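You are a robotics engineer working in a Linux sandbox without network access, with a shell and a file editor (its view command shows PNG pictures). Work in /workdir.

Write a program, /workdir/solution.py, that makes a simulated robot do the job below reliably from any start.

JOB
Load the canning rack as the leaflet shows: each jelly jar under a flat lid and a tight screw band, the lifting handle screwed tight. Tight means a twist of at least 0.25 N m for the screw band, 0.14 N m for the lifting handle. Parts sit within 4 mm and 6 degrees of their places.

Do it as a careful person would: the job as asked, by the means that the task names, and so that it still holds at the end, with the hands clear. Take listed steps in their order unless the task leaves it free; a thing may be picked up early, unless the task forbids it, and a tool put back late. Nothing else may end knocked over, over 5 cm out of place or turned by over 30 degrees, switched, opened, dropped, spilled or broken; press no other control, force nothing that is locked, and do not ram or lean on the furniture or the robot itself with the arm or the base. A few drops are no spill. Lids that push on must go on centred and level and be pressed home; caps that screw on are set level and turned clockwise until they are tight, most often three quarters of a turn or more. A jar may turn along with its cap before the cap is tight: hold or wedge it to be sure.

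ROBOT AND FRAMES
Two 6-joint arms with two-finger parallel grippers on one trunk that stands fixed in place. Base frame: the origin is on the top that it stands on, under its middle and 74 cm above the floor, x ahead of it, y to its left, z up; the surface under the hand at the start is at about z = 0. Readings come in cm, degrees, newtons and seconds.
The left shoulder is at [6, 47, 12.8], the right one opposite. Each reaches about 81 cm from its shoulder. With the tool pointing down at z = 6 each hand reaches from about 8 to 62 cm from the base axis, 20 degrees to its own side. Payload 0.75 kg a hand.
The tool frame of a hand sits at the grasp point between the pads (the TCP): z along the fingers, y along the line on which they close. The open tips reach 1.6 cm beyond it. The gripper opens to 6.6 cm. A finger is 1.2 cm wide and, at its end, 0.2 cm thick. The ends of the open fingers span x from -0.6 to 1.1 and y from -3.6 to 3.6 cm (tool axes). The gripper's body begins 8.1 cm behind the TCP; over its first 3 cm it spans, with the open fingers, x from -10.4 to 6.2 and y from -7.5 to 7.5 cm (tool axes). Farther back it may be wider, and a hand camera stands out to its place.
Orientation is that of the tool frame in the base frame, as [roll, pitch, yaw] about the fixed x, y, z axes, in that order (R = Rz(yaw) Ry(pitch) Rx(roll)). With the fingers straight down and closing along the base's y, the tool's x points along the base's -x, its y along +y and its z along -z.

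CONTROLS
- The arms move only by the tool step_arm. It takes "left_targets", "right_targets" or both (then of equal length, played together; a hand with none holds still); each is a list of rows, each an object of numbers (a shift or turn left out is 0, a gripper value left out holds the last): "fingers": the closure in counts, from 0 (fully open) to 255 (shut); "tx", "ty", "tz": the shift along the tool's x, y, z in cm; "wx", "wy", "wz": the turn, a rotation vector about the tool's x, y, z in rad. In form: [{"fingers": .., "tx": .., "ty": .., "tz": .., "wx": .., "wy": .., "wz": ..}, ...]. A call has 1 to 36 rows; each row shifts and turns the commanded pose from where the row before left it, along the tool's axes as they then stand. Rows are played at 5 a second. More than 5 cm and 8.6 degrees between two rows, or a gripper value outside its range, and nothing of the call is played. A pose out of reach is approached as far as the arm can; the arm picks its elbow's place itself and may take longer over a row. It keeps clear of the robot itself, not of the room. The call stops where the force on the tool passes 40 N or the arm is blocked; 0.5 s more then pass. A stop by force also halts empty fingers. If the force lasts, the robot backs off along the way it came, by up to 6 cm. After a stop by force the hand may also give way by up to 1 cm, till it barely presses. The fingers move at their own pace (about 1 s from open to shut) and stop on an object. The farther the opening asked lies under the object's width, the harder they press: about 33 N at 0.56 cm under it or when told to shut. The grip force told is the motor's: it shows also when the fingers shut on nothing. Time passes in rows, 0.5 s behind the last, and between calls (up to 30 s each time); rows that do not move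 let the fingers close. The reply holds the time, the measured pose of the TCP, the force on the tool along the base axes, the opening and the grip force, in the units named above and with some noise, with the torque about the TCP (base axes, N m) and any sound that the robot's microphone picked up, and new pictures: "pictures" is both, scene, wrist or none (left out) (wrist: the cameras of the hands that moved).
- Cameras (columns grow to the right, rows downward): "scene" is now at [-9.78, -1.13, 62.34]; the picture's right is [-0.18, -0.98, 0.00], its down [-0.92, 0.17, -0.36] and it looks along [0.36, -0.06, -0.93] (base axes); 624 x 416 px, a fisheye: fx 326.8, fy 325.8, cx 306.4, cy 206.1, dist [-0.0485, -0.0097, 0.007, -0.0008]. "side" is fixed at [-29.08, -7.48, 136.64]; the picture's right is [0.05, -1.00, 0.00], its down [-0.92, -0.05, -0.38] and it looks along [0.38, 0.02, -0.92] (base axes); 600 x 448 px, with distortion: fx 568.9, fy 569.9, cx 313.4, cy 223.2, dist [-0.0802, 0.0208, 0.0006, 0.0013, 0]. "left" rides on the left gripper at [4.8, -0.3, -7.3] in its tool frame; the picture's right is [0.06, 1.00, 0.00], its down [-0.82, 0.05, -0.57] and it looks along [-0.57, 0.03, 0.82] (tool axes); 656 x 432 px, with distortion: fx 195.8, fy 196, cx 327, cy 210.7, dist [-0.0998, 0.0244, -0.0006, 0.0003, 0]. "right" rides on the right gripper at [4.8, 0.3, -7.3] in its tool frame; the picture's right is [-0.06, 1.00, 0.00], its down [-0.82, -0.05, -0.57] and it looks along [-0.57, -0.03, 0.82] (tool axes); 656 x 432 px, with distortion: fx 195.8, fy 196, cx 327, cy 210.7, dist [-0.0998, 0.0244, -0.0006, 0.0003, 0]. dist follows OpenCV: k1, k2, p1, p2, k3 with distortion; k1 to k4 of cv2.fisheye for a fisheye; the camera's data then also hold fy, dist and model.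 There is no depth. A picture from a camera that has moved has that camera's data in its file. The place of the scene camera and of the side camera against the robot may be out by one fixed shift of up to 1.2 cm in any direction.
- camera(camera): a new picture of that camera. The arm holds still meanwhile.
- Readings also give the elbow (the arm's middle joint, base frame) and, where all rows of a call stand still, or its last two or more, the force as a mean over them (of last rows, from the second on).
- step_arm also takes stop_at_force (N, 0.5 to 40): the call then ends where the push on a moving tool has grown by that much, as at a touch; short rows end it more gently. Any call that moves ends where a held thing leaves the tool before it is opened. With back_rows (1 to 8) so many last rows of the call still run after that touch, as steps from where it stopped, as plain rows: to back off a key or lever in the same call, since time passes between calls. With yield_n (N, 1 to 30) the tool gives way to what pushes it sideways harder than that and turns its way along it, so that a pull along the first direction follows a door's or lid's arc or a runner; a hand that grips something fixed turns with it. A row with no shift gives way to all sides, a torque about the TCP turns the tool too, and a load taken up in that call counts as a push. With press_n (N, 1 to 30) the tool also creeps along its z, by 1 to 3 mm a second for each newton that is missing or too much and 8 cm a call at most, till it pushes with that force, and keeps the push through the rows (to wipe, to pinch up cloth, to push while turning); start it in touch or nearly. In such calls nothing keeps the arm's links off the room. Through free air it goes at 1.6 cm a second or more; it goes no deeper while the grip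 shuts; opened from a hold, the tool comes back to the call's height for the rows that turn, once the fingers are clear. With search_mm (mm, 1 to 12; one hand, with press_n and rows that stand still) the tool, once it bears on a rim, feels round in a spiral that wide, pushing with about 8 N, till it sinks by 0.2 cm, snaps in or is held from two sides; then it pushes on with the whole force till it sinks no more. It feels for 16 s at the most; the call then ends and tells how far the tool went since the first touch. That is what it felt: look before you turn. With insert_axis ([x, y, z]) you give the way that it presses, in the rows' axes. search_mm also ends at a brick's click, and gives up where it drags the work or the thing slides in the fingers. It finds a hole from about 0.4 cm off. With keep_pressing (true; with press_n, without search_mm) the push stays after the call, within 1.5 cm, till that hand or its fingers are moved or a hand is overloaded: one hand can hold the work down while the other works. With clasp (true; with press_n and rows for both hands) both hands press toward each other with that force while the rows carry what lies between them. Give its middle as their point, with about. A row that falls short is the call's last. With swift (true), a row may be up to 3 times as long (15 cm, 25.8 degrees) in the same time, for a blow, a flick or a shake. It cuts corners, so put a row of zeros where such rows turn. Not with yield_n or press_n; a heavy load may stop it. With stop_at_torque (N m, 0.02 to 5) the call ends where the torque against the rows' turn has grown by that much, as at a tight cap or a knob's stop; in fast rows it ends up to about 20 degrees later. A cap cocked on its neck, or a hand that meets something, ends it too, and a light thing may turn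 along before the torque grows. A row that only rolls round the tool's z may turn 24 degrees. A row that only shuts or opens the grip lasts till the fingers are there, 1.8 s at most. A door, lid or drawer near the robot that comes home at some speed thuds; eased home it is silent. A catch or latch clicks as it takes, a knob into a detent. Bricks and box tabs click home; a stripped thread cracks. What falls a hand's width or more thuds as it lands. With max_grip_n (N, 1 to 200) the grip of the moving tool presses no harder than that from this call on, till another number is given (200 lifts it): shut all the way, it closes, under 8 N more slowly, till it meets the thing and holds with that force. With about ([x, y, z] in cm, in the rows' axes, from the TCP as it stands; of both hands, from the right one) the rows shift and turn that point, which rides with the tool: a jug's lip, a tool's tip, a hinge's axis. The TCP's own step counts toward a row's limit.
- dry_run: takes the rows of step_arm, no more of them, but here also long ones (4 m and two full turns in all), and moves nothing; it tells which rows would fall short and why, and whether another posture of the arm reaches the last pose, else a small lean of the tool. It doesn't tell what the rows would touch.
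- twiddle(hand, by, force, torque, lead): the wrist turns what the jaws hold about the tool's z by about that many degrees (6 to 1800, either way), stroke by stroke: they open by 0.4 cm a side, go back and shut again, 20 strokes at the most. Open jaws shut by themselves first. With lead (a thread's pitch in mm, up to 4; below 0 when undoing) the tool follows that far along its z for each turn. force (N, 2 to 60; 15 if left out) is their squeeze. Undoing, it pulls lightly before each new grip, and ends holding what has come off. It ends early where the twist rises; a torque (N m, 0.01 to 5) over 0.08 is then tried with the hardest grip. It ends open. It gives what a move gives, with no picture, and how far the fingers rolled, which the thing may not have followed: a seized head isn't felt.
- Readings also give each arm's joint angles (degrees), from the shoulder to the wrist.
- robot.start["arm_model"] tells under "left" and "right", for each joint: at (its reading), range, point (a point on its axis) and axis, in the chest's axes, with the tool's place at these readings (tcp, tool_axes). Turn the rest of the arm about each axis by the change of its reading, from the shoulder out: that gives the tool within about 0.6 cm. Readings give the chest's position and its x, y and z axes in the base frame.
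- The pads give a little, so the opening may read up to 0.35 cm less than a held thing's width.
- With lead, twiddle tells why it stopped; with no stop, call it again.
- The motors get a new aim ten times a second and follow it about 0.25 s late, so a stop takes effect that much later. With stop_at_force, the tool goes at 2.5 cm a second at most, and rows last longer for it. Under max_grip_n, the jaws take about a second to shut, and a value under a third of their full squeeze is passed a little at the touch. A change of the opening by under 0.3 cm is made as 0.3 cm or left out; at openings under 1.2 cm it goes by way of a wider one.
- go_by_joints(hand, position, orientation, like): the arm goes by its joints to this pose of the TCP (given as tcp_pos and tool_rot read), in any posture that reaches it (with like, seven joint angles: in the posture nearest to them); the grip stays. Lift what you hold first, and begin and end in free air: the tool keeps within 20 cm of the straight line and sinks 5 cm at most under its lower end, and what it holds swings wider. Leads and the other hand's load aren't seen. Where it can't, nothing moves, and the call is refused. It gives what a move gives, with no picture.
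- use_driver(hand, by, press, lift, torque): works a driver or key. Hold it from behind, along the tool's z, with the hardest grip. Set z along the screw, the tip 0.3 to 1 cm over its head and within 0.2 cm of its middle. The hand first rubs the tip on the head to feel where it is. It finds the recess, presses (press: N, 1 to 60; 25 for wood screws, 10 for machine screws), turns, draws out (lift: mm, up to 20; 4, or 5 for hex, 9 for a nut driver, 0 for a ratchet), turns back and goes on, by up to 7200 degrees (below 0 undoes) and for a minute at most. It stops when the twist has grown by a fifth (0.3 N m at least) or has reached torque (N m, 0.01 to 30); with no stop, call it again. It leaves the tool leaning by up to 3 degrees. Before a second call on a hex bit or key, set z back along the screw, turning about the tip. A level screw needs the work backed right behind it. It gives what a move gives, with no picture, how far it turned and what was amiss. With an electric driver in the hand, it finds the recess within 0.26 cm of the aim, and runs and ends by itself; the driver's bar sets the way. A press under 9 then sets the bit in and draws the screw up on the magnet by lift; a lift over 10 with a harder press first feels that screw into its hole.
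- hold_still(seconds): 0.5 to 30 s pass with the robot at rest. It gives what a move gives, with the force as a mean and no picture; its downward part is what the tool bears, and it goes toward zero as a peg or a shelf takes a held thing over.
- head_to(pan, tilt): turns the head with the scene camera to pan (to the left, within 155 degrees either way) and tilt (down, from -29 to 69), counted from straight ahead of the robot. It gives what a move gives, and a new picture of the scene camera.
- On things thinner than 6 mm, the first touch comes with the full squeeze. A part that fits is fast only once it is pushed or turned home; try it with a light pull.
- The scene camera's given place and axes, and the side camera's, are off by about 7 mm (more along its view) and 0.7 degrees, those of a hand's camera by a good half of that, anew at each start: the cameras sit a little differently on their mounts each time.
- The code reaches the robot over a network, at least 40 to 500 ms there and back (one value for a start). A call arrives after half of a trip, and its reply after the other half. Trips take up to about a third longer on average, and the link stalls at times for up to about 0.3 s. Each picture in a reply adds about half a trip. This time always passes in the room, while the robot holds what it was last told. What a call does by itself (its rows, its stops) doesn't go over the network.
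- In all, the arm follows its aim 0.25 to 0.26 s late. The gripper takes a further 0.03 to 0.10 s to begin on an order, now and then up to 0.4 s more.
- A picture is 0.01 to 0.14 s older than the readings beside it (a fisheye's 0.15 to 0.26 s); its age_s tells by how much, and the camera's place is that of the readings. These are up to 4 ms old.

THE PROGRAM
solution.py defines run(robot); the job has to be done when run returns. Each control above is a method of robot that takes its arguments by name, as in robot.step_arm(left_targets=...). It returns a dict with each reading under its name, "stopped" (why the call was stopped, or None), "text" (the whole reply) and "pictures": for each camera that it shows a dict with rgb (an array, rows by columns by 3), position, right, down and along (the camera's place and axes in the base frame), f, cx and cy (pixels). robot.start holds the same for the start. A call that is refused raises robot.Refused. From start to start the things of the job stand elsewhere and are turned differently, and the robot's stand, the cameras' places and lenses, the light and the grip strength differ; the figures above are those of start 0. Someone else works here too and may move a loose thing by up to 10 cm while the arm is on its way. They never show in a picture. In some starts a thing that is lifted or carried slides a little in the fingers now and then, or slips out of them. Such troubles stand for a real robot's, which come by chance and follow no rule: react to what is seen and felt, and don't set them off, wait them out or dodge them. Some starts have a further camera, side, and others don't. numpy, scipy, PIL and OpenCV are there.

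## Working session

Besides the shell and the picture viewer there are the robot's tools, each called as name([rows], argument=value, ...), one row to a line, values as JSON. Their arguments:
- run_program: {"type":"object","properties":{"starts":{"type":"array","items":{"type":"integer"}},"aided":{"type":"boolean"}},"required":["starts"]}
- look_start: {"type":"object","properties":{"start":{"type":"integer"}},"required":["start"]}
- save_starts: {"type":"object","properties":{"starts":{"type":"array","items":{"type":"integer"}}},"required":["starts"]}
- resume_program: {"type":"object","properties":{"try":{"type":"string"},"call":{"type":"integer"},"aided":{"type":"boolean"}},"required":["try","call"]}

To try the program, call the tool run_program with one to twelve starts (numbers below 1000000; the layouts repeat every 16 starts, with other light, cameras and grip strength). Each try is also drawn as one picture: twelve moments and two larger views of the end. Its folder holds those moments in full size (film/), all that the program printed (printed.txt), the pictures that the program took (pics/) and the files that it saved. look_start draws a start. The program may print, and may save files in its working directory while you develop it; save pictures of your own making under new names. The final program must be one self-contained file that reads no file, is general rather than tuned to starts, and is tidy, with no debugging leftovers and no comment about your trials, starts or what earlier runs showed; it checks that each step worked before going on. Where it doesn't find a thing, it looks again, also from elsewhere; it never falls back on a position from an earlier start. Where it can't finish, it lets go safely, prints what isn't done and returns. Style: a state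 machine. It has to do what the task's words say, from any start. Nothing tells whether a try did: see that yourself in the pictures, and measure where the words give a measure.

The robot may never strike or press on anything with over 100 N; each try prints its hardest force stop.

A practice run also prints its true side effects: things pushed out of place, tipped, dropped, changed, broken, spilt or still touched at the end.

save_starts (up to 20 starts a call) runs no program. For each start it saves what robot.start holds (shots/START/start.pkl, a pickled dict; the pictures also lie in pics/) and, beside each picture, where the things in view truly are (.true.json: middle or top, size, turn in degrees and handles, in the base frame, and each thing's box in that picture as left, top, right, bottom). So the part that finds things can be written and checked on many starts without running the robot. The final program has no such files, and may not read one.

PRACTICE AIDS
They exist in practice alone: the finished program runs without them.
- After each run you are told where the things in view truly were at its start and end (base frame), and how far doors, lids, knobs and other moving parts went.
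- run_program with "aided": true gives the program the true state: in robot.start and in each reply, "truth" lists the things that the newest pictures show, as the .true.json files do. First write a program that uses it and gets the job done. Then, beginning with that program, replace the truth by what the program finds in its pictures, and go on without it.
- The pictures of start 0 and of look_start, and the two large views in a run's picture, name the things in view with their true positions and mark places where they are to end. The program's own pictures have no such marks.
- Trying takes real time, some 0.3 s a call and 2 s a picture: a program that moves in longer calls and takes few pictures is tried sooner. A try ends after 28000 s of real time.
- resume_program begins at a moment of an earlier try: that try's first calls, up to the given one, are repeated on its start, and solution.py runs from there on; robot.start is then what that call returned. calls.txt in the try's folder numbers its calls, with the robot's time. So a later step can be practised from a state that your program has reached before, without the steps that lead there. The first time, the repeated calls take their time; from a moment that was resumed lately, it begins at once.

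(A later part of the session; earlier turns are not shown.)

View /tmp/m.png

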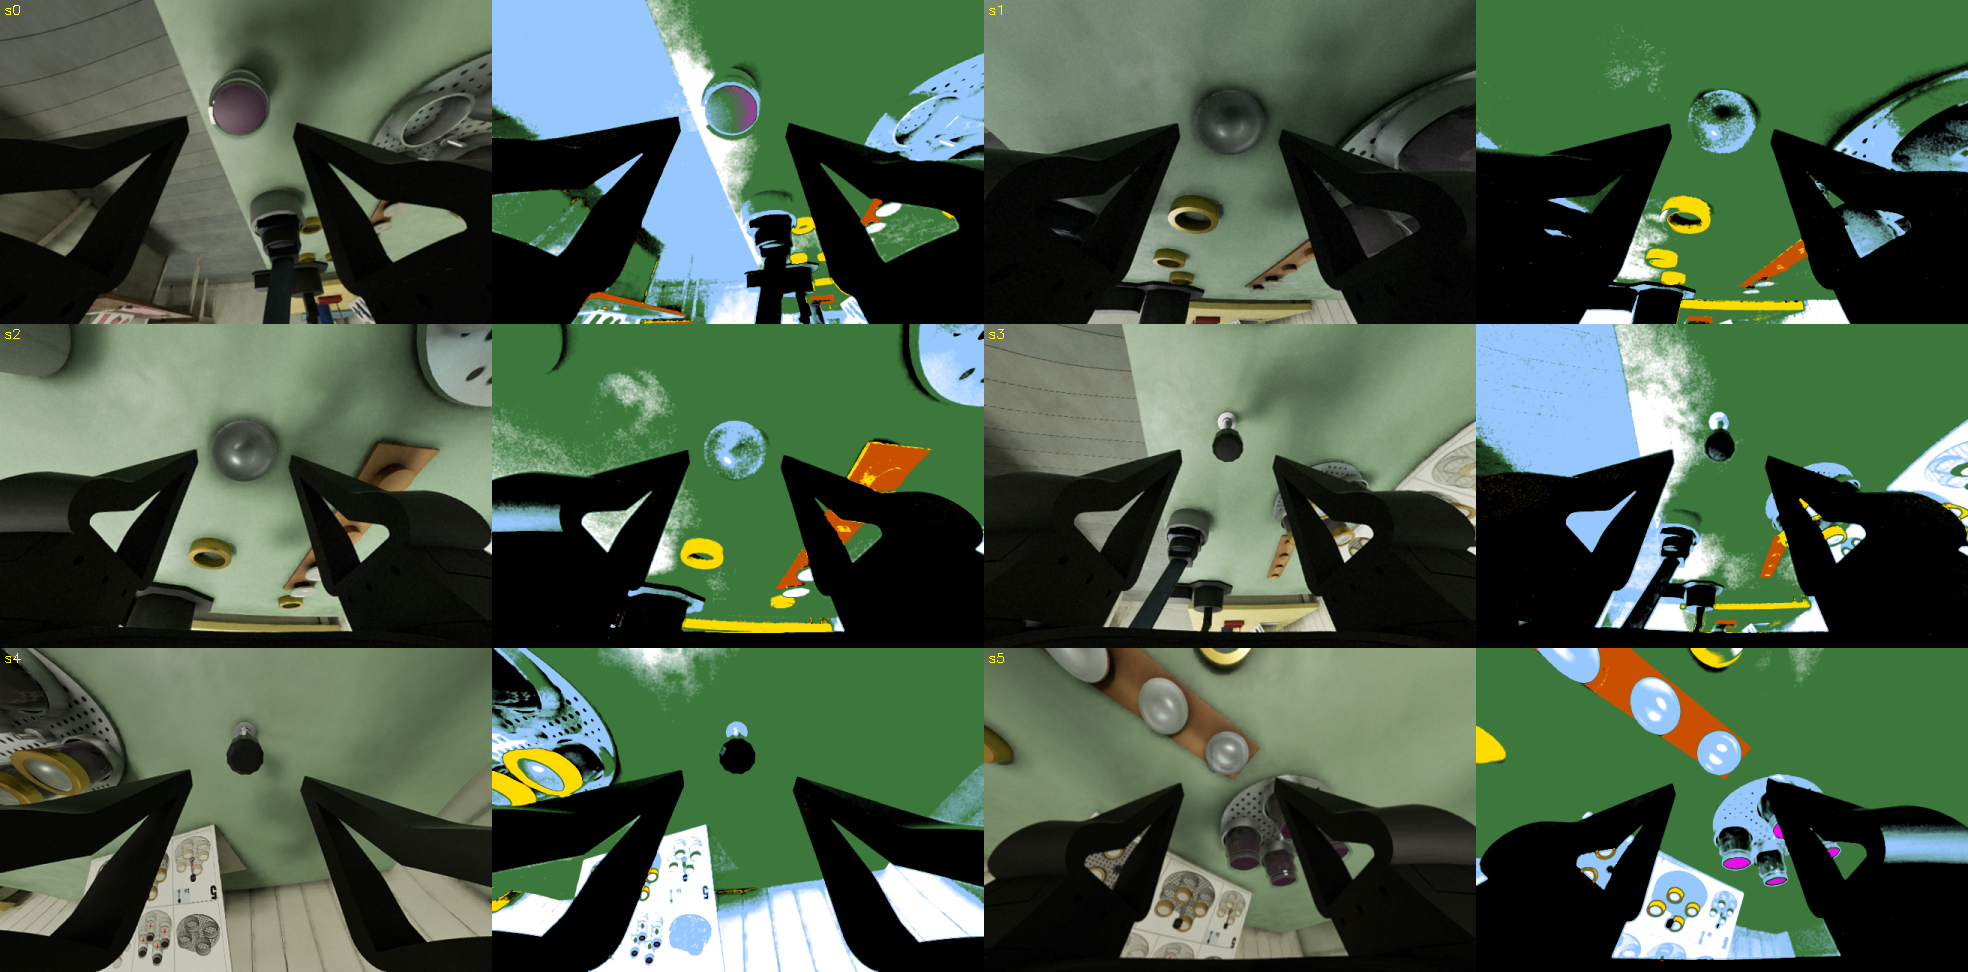

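```bash
cd /workdir && ls && wc -l src/*.py dev/*.py && cat build.sh
```

```text
__pycache__
build.sh
core.py
dev
mont.py
old
pics
runs
shots
solution.py
src
start0
tools_overview.py
   255 src/a_geometry.py
   256 src/b_calib.py
   261 src/c_vision.py
   222 src/d_arm.py
   307 src/e_room.py
   595 src/f_job.py
    12 dev/an1.py
    20 dev/an2.py
    18 dev/an3.py
    17 dev/an4.py
    48 dev/an5.py
    21 dev/an6.py
    52 dev/an7.py
    43 dev/an8.py
    26 dev/an9.py
    26 dev/armx.py
    19 dev/carve.py
    16 dev/cfg.py
    34 dev/cheat.py
    42 dev/common.py
    35 dev/data.py
    42 dev/evalf.py
    44 dev/evalm.py
    52 dev/evals.py
    83 dev/harness.py
    32 dev/kin.py
    26 dev/layouts.py
    11 dev/load.py
    29 dev/log.py
    38 dev/plantest.py
    14 dev/plantest2.py
    23 dev/show.py
    14 dev/stiff.py
    25 dev/t.py
    57 dev/twohand.py
    25 dev/views.py
    79 dev/vis0.py
     7 dev/vm.py
    17 dev/vs.py
    58 dev/x0.py
    53 dev/x1.py
    35 dev/x2.py
    44 dev/x3.py
    16 dev/x4.py
  3149 total
#!/bin/bash
# ./build.sh            -> final solution.py ;  ./build.sh dev/x.py ... -> with dev harness appended
cd /workdir
cat src/*.py > core.py
if [ $# -gt 0 ]; then cat core.py dev/log.py "$@" > solution.py; else cp core.py solution.py; fi
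python3 -m py_compile solution.py && wc -l solution.py
```

```bash
cd /workdir && cat src/a_geometry.py src/b_calib.py
```

```text
"""Loads a canning rack: four jars, four flat lids, four screw bands, then the lifting handle.

Lengths are in cm, angles in radians unless marked with DEG. The holes of the rack serve as a
calibration target, so that each arm learns where its hand truly is; every grasp and every
placement is then aimed with the hand camera.
"""
from collections import Counter, namedtuple
from functools import cached_property, lru_cache
from itertools import islice

import cv2
import numpy as np
from scipy import ndimage
from scipy.optimize import least_squares, linear_sum_assignment
from scipy.spatial import cKDTree
from scipy.spatial.transform import Rotation

DEG = np.pi / 180
UP = np.array([0.0, 0.0, 1.0])
CIRCLE = np.array([[np.cos(a), np.sin(a), 0.0] for a in np.arange(12) * np.pi / 6])

# The arms
UPPER_ARM, UPPER_BEND, FOREARM, HAND = np.hypot(30, 6), np.arctan2(6, 30), 30.0, 19.98
JOINT_LOW = np.array([-165, -95, 41, -160, 15, -170]) * DEG
JOINT_HIGH = np.array([165, 66, 172, 160, 121, 170]) * DEG
JOINT_PLAY = np.array([0.14, 0.90, 0.50, 0.18, 0.32, 0.10]) * DEG
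JOINT_SPRING = 260 / DEG  # of shoulder and elbow, in N cm for each radian
FULL_OPENING, TIP, PAD_X, PAD_Z = 6.6, 1.6, 0.27, 1.1

# The rack
HOLE_PITCH, PLATE_R, PLATE_Z = 1.2, 10.1, 0.7
CUP_OFFSET, CUP_R, CUP_Z = 4.6, 3.24, 2.85
STUD_Z = 3.4

# The parts: their places in the rack, their size, where the TCP stands over their underside and off
# their axis, and the width and force of the grip
Kind = namedtuple("Kind", "name places radius height grip offset width squeeze")
CUPS, STUD = (0, 1, 2, 3), 4
JAR = Kind("jar", CUPS, 2.8, 6.6, 5.3, PAD_X, 5.5, 200)
LID = Kind("lid", CUPS, 2.5, 0.45, 1.65, PAD_X, 4.85, 12)
BAND = Kind("band", CUPS, 2.85, 1.5, 2.0, 0.1, 5.55, 200)
HANDLE = Kind("handle", (STUD,), 1.5, 11.3, 10.6, 0.1, 2.85, 200)
LEAFLET_ORDER = (JAR, LID, BAND, HANDLE)
ROD_GRIP, ROD_WIDTH, ROD_OPENING, KNOB_Z, JELLY_Z = 6.8, 0.9, 3.6, 10.15, 6.3
LID_RESTS = (0.0, 0.7, 1.5)  # on the table, on the board, on a peg of the board

# The edges that the parts show: of cylinders (radius, from, to), and arcs (radius, height, near side 1 or far side -1)
PROFILES = {JAR: ([], [(2.1, 6.6, 1), (2.17, 6.0, -1)]),
            LID: ([], [(2.5, 0.3, 0)]),
            BAND: ([(2.79, 0.0, 1.45)], [(2.0, 1.5, 0)]),
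            HANDLE: ([(1.48, 0.2, 0.7), (0.5, 0.7, 9.1), (1.43, 9.15, 10.98)], [])}

# The part of the table that is searched, and how the leaflet leans: how far behind its foot, how high
TABLE_LOW, TABLE_HIGH = (-9, -68), (66, 68)
LEAFLET_SLOPE = ((1.5, 6), (3.5, 12), (5.5, 18), (7.5, 27))

# Heights of the parts' undersides in the rack: where they first touch, and where they end
TOUCH_Z = {JAR: PLATE_Z, LID: 7.1, BAND: 6.85, HANDLE: 2.5}
SEAT_Z = {JAR: PLATE_Z, LID: 7.1, BAND: 6.25, HANDLE: 2.0}

# Tightening a band: heights of the two grips, half the turning hand's sweep, and the twists to reach (N m)
HOLD_Z, TURN_Z, SWEEP = 4.2, 7.3, 8 * DEG
HOLDER_TWIST, TURNER_TWIST, HANDLE_TWIST = 0.33, 0.5, 0.27
LIGHT_PRESS, FIRM_PRESS = 5.0, 9.0
MAX_SWEEPS, MAX_HANDLE_STEPS = 30, 170
PATIENCE = 60  # states that may pass without progress

# Looks at the rack for calibration: how far short of it and aside, how high, turn and pitch in degrees
CALIBRATION_POSES = ((5, 0, 16, 0, 15), (2, -3, 13, 50, 15), (2, 3, 13, -50, 15), (12, 0, 12, 0, -15),
                     (0, 0, 17, 150, 0), (0, 0, 17, -150, 0), (8, 0, 20, 0, 20))


def rot_y(a):
    c, s = np.cos(a), np.sin(a)
    return np.array([[c, 0, s], [0, 1, 0], [-s, 0, c]])


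def rot_z(a):
    c, s = np.cos(a), np.sin(a)
    return np.array([[c, -s, 0], [s, c, 0], [0, 0, 1]])


def from_vector(v):
    return cv2.Rodrigues(np.asarray(v, float))[0]


def to_vector(R):
    return Rotation.from_matrix(R).as_rotvec()


def unit(v):
    return v / np.linalg.norm(v, axis=-1, keepdims=True)


def wrap(a, period=2 * np.pi):
    return (a + period / 2) % period - period / 2


def at_height(p, z):
    return np.array([p[0], p[1], z], float)


def towards(heading):
    return np.array([np.cos(heading), np.sin(heading), 0.0])


def heading_of(direction):
    return float(np.arctan2(direction[1], direction[0]))


def gap(a, b):
    """Distance between two points as seen from above."""
    return float(np.hypot(a[0] - b[0], a[1] - b[1]))


def lean(axis):
    """Angle between a direction and the vertical."""
    return float(np.arccos(np.clip(axis[2], -1, 1)))


def angle_between(R0, R1):
    return float(np.linalg.norm(to_vector(R0.T @ R1)))


def turn_onto(a, b):
    """The smallest rotation that takes direction a to direction b."""
    normal = np.cross(a, b)
    return from_vector(normal / (np.linalg.norm(normal) + 1e-12) * np.arctan2(np.linalg.norm(normal), a @ b))


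def facing(heading, pitch=0.0):
    """Fingers down, the hand camera looking towards heading; a pitch below 0 points them ahead."""
    return rot_z(heading) @ rot_y(pitch) @ np.diag([-1.0, 1.0, -1.0])


def forward(q, longer=(0.0, 0.0)):
    """Tool pose for joint angles q, measured from the shoulder."""
    waist = rot_z(q[0])
    forearm = waist @ rot_y(q[1] + q[2])
    R = forearm @ rot_z(q[3]) @ rot_y(q[4]) @ rot_z(q[5])
    elbow = (waist @ rot_y(q[1] + UPPER_BEND))[:, 2] * (UPPER_ARM + longer[0])
    return elbow + forearm[:, 2] * (FOREARM + longer[1]) + R[:, 2] * HAND, R


def inverse(p, R, longer=(0.0, 0.0)):
    """Joint angles for a tool pose measured from the shoulder; beyond reach the arm is stretched."""
    upper, fore = UPPER_ARM + longer[0], FOREARM + longer[1]
    wrist = p - R[:, 2] * HAND
    bend = np.arccos(np.clip((wrist @ wrist - upper ** 2 - fore ** 2) / (2 * upper * fore), -1, 1))
    rise = np.arctan2(np.hypot(*wrist[:2]), wrist[2]) - np.arctan2(fore * np.sin(bend), upper + fore * np.cos(bend))
    waist = np.arctan2(wrist[1], wrist[0])
    M = (rot_z(waist) @ rot_y(rise + bend)).T @ R
    return np.array([waist, rise - UPPER_BEND, bend + UPPER_BEND, np.arctan2(M[1, 2], M[0, 2]),
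                     np.arccos(np.clip(M[2, 2], -1, 1)), np.arctan2(M[2, 1], -M[2, 0])])


class Thing:
    """A part: the middle of its underside, its axis, and how clearly it was seen."""

    def __init__(self, kind, p, axis=UP):
        self.kind, self.p, self.axis = kind, np.array(p, float), np.array(axis, float)
        self.score, self.measured = 0.0, False

    @property
    def middle(self):
        return self.p + self.axis * self.kind.height / 2

    @property
    def upright(self):
        return lean(self.axis) < 25 * DEG

    def carried(self, p, R):
        """A thing given in the frame (p, R), as seen from outside."""
        return Thing(self.kind, p + R @ self.p, R @ self.axis)

    def relative(self, p, R):
        return Thing(self.kind, R.T @ (self.p - p), R.T @ self.axis)


class View:
    """A picture with its lens and the pose of its camera."""

    def __init__(self, picture):
        self.rgb = picture["rgb"].astype(np.float32)
        self.K = np.array([[picture["f"], 0, picture["cx"]],
                           [0, picture.get("fy", picture["f"]), picture["cy"]], [0, 0, 1.0]])
        self.fisheye = picture.get("model") == "fisheye"
        self.dist = np.array(picture.get("dist", np.zeros(5)), float)
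        self.p = np.array(picture["position"], float)
        u, _, vt = np.linalg.svd(np.array([picture["right"], picture["down"], picture["along"]], float).T)
        self.R = u @ vt
        self.blind = np.zeros(self.rgb.shape[:2], np.float32)

    @cached_property
    def colours(self):
        return Colours(self.rgb)

    def pixels(self, local):
        z = np.maximum(local[..., 2], 1e-2)
        x, y, k = local[..., 0] / z, local[..., 1] / z, self.dist
        r2 = x * x + y * y
        if self.fisheye:
            r = np.sqrt(r2) + 1e-12
            t = np.arctan(r)
            scale = t * (1 + t ** 2 * (k[0] + t ** 2 * (k[1] + t ** 2 * (k[2] + t ** 2 * k[3])))) / r
            u, v = x * scale, y * scale
        else:
            r2 = np.minimum(r2, 9.0)
            scale = 1 + r2 * (k[0] + r2 * (k[1] + r2 * k[4]))
            u = x * scale + 2 * k[2] * x * y + k[3] * (r2 + 2 * x * x)
            v = y * scale + k[2] * (r2 + 2 * y * y) + 2 * k[3] * x * y
        return np.stack([self.K[0, 0] * u + self.K[0, 2], self.K[1, 1] * v + self.K[1, 2]], -1)

    def project(self, points):
        return self.pixels((np.asarray(points, float) - self.p) @ self.R)

    @staticmethod
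    def sample(image, uv, outside=0):
        uv = np.clip(uv, -1e4, 1e4).astype(np.float32)
        grid = uv if uv.ndim == 3 else uv[None]
        values = cv2.remap(image, grid[..., 0], grid[..., 1], cv2.INTER_LINEAR,
                           borderMode=cv2.BORDER_CONSTANT, borderValue=outside)
        return values if uv.ndim == 3 else values[0]

    def sees(self, uv):
        return self.sample(self.blind, uv, outside=1) < 0.05

    def hide(self, points):
        """Marks what a convex body with these corners covers as blind."""
        points = points[unit(points - self.p) @ self.R[:, 2] > 0.15]
        if len(points) > 2:
            cv2.fillConvexPoly(self.blind, cv2.convexHull(np.clip(self.project(points), -3000, 3000).astype(np.int32)), 1.0)

    def shows(self, thing):
        around = thing.middle + thing.kind.radius * np.array([[1, 0, 0], [-1, 0, 0], [0, 1, 0], [0, -1, 0]])
        return bool(np.all(self.sees(self.project(around))))


class Plan:
    """A view redrawn from above on the level plane through centre."""

    def __init__(self, view, centre, half, step):
        half = np.broadcast_to(half, 2)
        self.view, self.step, self.z = view, step, centre[2]
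        self.origin = np.array(centre[:2]) - half
        x, y = np.meshgrid(*(self.origin[k] + np.arange(0, 2 * half[k], step) for k in (0, 1)), indexing="ij")
        self.xy = np.stack([x, y], -1)
        self.uv = view.project(np.dstack([x, y, np.full_like(x, self.z)]))
        self.seen = view.sees(self.uv)

    def draw(self, image):
        return self.view.sample(image, self.uv)

    def point(self, index):
        return at_height(self.origin + np.asarray(index) * self.step, self.z)


# ---------------------------------------------------------------- calibration

def strongest_edges(view, image, uv, normals, reach, signed=True):
    """Offsets along the normals, and strengths, of the steepest rise of image near each pixel."""
    steps = np.arange(-reach - 1, reach + 1.01, 0.5)
    lines = uv[:, None] + normals[:, None] * steps[:, None]
    beside = 1.3 * normals[:, None, ::-1] * [1, -1]
    profile = sum(view.sample(image, lines + side * beside) for side in (-1, 0, 1)) / 3
    slope = ndimage.gaussian_filter1d(profile, 1.4, axis=1, order=1, mode="nearest") * 2
    if not signed:
        slope = np.linalg.norm(slope.reshape(len(uv), len(steps), -1), axis=2)
    rows = np.arange(len(uv))
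    k = np.argmax(slope[:, 2:-2], axis=1) + 2
    before, peak, after = slope[rows, k - 1], slope[rows, k], slope[rows, k + 1]
    offset = steps[k] + 0.25 * (before - after) / np.minimum(before - 2 * peak + after, -1e-6)
    clear = view.sees(lines)
    valid = (peak >= before) & (peak >= after) & clear[rows, k - 2] & clear[rows, k + 2]
    return np.where(valid, offset, 0.0), np.where(valid, peak, 0.0)


def finger_edges(opening):
    """Points on the outline of the finger tips in the tool frame, and their directions."""
    points, directions = [], []
    for sign in (-1, 1):
        y = sign * (opening / 2 + 0.09)
        near, far = np.array([0.8, y, TIP]), np.array([-0.27, y, TIP + 0.02])
        outer, inner = np.array([0.2, 0.43 * sign, -1]), np.array([-0.31, 0.075 * sign, -1])
        for start, way, span, order in ((near, outer, (0.5, 2.2), -1), (near, far - near, (0.25, 0.75), 1),
                                        (far, inner, (0.5, 2.4), 1)):
            for t in np.linspace(*span, 10):
                points.append(start + way * t)
                directions.append(way * order * sign)
    return np.array(points), np.array(directions)


def finger_solids(opening):
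    """Corners of two convex pieces per finger that enclose it, in the tool frame."""
    pieces = (((-0.4, 0.95, 0.0, 0.3, 1.65), (-1.5, 1.7, 0.2, 2.2, -2.5), (-2.2, 1.0, 0.4, 2.5, -5.5)),
              ((-1.5, 1.8, 1.2, 4.5, -2.0), (-2.4, 1.9, 0.4, 5.5, -6.0)))
    return [np.array([[x, sign * (opening / 2 + y), z] for x0, x1, y0, y1, z in piece
                      for x in (x0, x1) for y in (y0, y1)]) for sign in (-1, 1) for piece in pieces]


def dark_spots(view, centre):
    """Places of the small dark spots on the plane of the rack's plate."""
    step = 0.06
    plan = Plan(view, at_height(centre, PLATE_Z), PLATE_R + 3, step)
    grey = plan.draw(view.rgb.mean(axis=2))
    core = cv2.GaussianBlur(grey, (0, 0), 0.1 / step)
    around = np.array([np.roll(core, np.round(0.45 / step * np.array([np.cos(a), np.sin(a)])).astype(int), (0, 1))
                       for a in np.arange(12) * np.pi / 6])
    depth = around.mean(axis=0) - core
    response = cv2.GaussianBlur(grey, (0, 0), 0.3 / step) - cv2.GaussianBlur(grey, (0, 0), 0.13 / step)
    peaks = ((response == ndimage.maximum_filter(response, 9)) & (around.min(axis=0) - core > 0.55 * depth)
             & (depth > np.maximum(0.14 * core, 5)) & ndimage.binary_erosion(plan.seen, iterations=4))
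    i, j = np.nonzero(peaks)
    shift = [0.5 * (a - b) / np.minimum(a - 2 * response[i, j] + b, -1e-6)
             for a, b in ((response[i - 1, j], response[i + 1, j]), (response[i, j - 1], response[i, j + 1]))]
    return plan.origin + np.c_[i + shift[0], j + shift[1]] * step


def grow_lattice(spots):
    """The spots that form a square lattice, their lattice indices and its turn."""
    tree = cKDTree(spots)
    pairs = tree.query_pairs(HOLE_PITCH * 1.2, output_type="ndarray")
    links = spots[pairs[:, 1]] - spots[pairs[:, 0]]
    links = links[np.linalg.norm(links, axis=1) > HOLE_PITCH * 0.8]
    turn = np.angle(np.exp(4j * np.arctan2(links[:, 1], links[:, 0])).sum()) / 4
    crowd = np.array([len(near) for near in tree.query_ball_point(spots, HOLE_PITCH * 1.7)])
    affine = np.c_[spots, np.ones(len(spots))]
    best, best_index = np.zeros(len(spots), bool), spots
    for seed in np.argsort(-crowd)[:6]:
        grid = (spots - spots[seed]) @ rot_z(turn)[:2, :2] / HOLE_PITCH
        distance = np.linalg.norm(grid, axis=1)
        for radius in (1.7, 2.5, 3.5, 5, 7, 10, 14, 25, 25):
            index = np.round(grid)
            fits = (distance < radius) & (np.linalg.norm(grid - index, axis=1) < 0.25)
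            if fits.sum() < 4:
                break
            H = cv2.findHomography(spots[fits], index[fits])[0] if fits.sum() >= 14 and radius > 3 else None
            if H is not None:
                grid = cv2.perspectiveTransform(spots[None], H)[0]
            else:
                grid = affine @ np.linalg.lstsq(affine[fits], index[fits], rcond=None)[0]
        fits = np.linalg.norm(grid - np.round(grid), axis=1) < 0.12
        if fits.sum() > best.sum():
            best, best_index = fits, np.round(grid)
    return spots[best], best_index[best], turn


def sight_rack(view, centre, turn):
    """Pose of the camera in the rack's frame with its covariance, from the holes; None if unsure."""
    spots = dark_spots(view, centre)
    if len(spots) < 18:
        return None
    spots, index, found = grow_lattice(spots)
    if len(spots) < 18:
        return None
    quarters = np.round((turn - found) / (np.pi / 2))
    found += quarters * np.pi / 2
    index = np.round(index @ rot_z(quarters * np.pi / 2)[:2, :2])
    expected = np.median(index - (spots - centre[:2]) @ rot_z(found)[:2, :2] / HOLE_PITCH, axis=0)
    choices = []
    for shift in np.ndindex(9, 9):
        middle = np.floor(expected) + np.array(shift) - 3.5
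        radius = np.linalg.norm(index - middle, axis=1)
        in_cup_wall = np.abs(np.linalg.norm(np.abs(index - middle) * HOLE_PITCH - CUP_OFFSET, axis=1) - CUP_R) < 0.2
        misfits = np.sum((radius > 7.9) | (radius < 1) | in_cup_wall)
        choices.append((misfits + 0.8 * np.linalg.norm(middle - expected), misfits, tuple(middle)))
    choices.sort()
    if choices[0][1] > 2 or choices[1][0] - choices[0][0] < 0.6:
        return None
    holes = np.c_[(index - choices[0][2]) * HOLE_PITCH, np.full(len(index), PLATE_Z)]
    uv = view.project(np.c_[spots, holes[:, 2]])
    p, R = rot_z(-found) @ (view.p - at_height(centre, 0)), rot_z(-found) @ view.R

    def misses(x):
        return (view.pixels((holes - p - x[:3]) @ from_vector(x[3:]) @ R) - uv).ravel()

    fit = least_squares(misses, np.zeros(6), loss="soft_l1", f_scale=0.3)
    fit = least_squares(misses, fit.x, loss="cauchy", f_scale=0.15)
    if np.median(np.abs(fit.fun)) > 0.3:
        return None
    return p + fit.x[:3], from_vector(fit.x[3:]) @ R, 0.15 ** 2 * np.linalg.inv(fit.jac.T @ fit.jac + 1e-6 * np.eye(6))


class Calibration:
    """How the two arms, their cameras and the rack truly stand, kept up by one Kalman filter."""

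    RACK = np.arange(38, 41)

    def __init__(self):
        self.x = np.zeros(41)
        self.P = np.diag(np.r_[ArmModel.SPREAD, ArmModel.SPREAD, 1.0, 1.0, 1.0] ** 2)

    @property
    def rack(self):
        return at_height(self.x[self.RACK], 0)

    @property
    def rack_turn(self):
        return self.x[self.RACK][2]

    def cup(self, number):
        return self.rack + rot_z(self.rack_turn + number * np.pi / 2) @ [CUP_OFFSET, CUP_OFFSET, PLATE_Z]

    def put_rack(self, centre):
        self.x[self.RACK[:2]] = centre[:2]
        self.P[self.RACK, :] = self.P[:, self.RACK] = 0
        self.loosen_rack(1.5, 30 * DEG)

    def loosen_rack(self, distance, angle):
        self.P[self.RACK, self.RACK] += np.array([distance, distance, angle]) ** 2

    def estimate(self, misses, noise, involved):
        """The state and covariance that explain a measurement, and how surprising it was."""
        x = self.x
        for _ in range(3):
            r = misses(x)
            H = np.zeros((len(r), len(x)))
            H[:, involved] = np.array([misses(x + step) - r for step in np.eye(len(x))[involved] * 1e-5]).T / 1e-5
            innovation, S = H @ (x - self.x) - r, H @ self.P @ H.T + noise
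            gain = np.linalg.solve(S, H @ self.P).T
            x = self.x + gain @ innovation
        P = self.P - gain @ S @ gain.T
        return x, (P + P.T) / 2, innovation @ np.linalg.solve(S, innovation)


class ArmModel:
    """One arm's part of the calibration: from joint readings to the true poses of tool and camera."""

    JOINTS, LONGER, BASE, BASE_TILT = slice(0, 6), slice(6, 8), slice(8, 11), slice(11, 13)
    MOUNT, MOUNT_TURN = slice(13, 16), slice(16, 19)
    SPREAD = np.r_[np.array([1.2, 0.6, 0.6, 2.5, 2.5, 3.5]) * DEG, 0.1, 0.1, 0.4, 0.2, 0.15, 0.2 * DEG, 0.2 * DEG,
                   0.4, 0.4, 0.4, np.full(3, 0.3 * DEG)]

    def __init__(self, calibration, number, shoulder, mount_p, mount_R):
        self.calibration, self.own = calibration, np.arange(19) + 19 * number
        self.shoulder, self.mount_p, self.mount_R = shoulder, mount_p, mount_R

    def state(self, x=None):
        return (self.calibration.x if x is None else x)[self.own]

    def tool(self, q, x=None):
        own = self.state(x)
        p, R = forward(q + own[self.JOINTS], own[self.LONGER])
        tilt = from_vector(np.r_[own[self.BASE_TILT], 0])
        return self.shoulder + own[self.BASE] + tilt @ p, tilt @ R

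    def joints(self, p, R):
        own = self.state()
        tilt = from_vector(np.r_[own[self.BASE_TILT], 0])
        return inverse(tilt.T @ (p - self.shoulder - own[self.BASE]), tilt.T @ R, own[self.LONGER]) - own[self.JOINTS]

    def mount(self, x=None):
        own = self.state(x)
        return self.mount_p + own[self.MOUNT], from_vector(own[self.MOUNT_TURN]) @ self.mount_R

    def camera(self, q, x=None):
        (p, R), (mount_p, mount_R) = self.tool(q, x), self.mount(x)
        return p + R @ mount_p, R @ mount_R

    def add_rack(self, q, sighting):
        """Learns from the camera's pose as seen against the rack; tells whether that made sense."""
        calibration = self.calibration
        seen_p, seen_R, noise = sighting

        def misses(x):
            (p, R), rack = self.camera(q, x), x[calibration.RACK]
            back = rot_z(-rack[2])
            return np.r_[back @ (p - at_height(rack, 0)) - seen_p, to_vector(back @ R @ seen_R.T)]

        noise = noise + np.diag(np.r_[np.full(3, 0.04), np.full(3, 0.08 * DEG)] ** 2)
        involved = np.r_[self.own, calibration.RACK]
        x, P, surprise = calibration.estimate(misses, noise, involved)
        if surprise > 25:
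            calibration.loosen_rack(2.0, 10 * DEG)
            x, P, surprise = calibration.estimate(misses, noise, involved)
        if surprise < 60:
            calibration.x, calibration.P = x, P
        return surprise < 60

    def add_fingers(self, views, opening):
        """Finds the camera's mount from the outline of the open fingers; tells whether it was clear."""
        calibration, view = self.calibration, views[0]
        view.blind[:] = 0
        bright = np.max([v.rgb[..., 1] for v in views], axis=0)
        image = np.minimum(bright, np.percentile(bright, 60))
        points, directions = finger_edges(opening)

        def outline(x, along=0.0):
            p, R = self.mount(x)
            return view.pixels((points + along * directions - p) @ R)

        x = calibration.x.copy()
        normals = unit(outline(x, 0.01) - outline(x)) @ np.array([[0, 1], [-1, 0]])
        smooth = cv2.GaussianBlur(image, (0, 0), 1.5)
        trials = np.stack(np.meshgrid(*[np.arange(-1.2, 1.21, 0.1)] * 3), -1).reshape(-1, 1, 3)
        p, R = self.mount()
        moved = view.pixels((points - p - trials) @ R)
        contrast = view.sample(smooth, moved + 2 * normals) - view.sample(smooth, moved - 2 * normals)
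        x[self.own[self.MOUNT]] += trials[np.argmax(contrast.sum(axis=1)), 0]
        for reach in (3, 2):
            uv = outline(x)
            offset, strength = strongest_edges(view, image, uv, normals, reach)
            good, target = strength > 0.3 * np.median(strength), uv + normals * offset[:, None]
            if good.sum() < 40:
                return False
            x, P, _ = calibration.estimate(lambda x: ((outline(x) - target) * normals).sum(axis=1)[good],
                                           0.4 ** 2 * np.eye(good.sum()), self.own[self.MOUNT.start:])
        if np.median(np.abs(offset[good])) > 0.5:
            return False
        calibration.x, calibration.P = x, P
        return True
```

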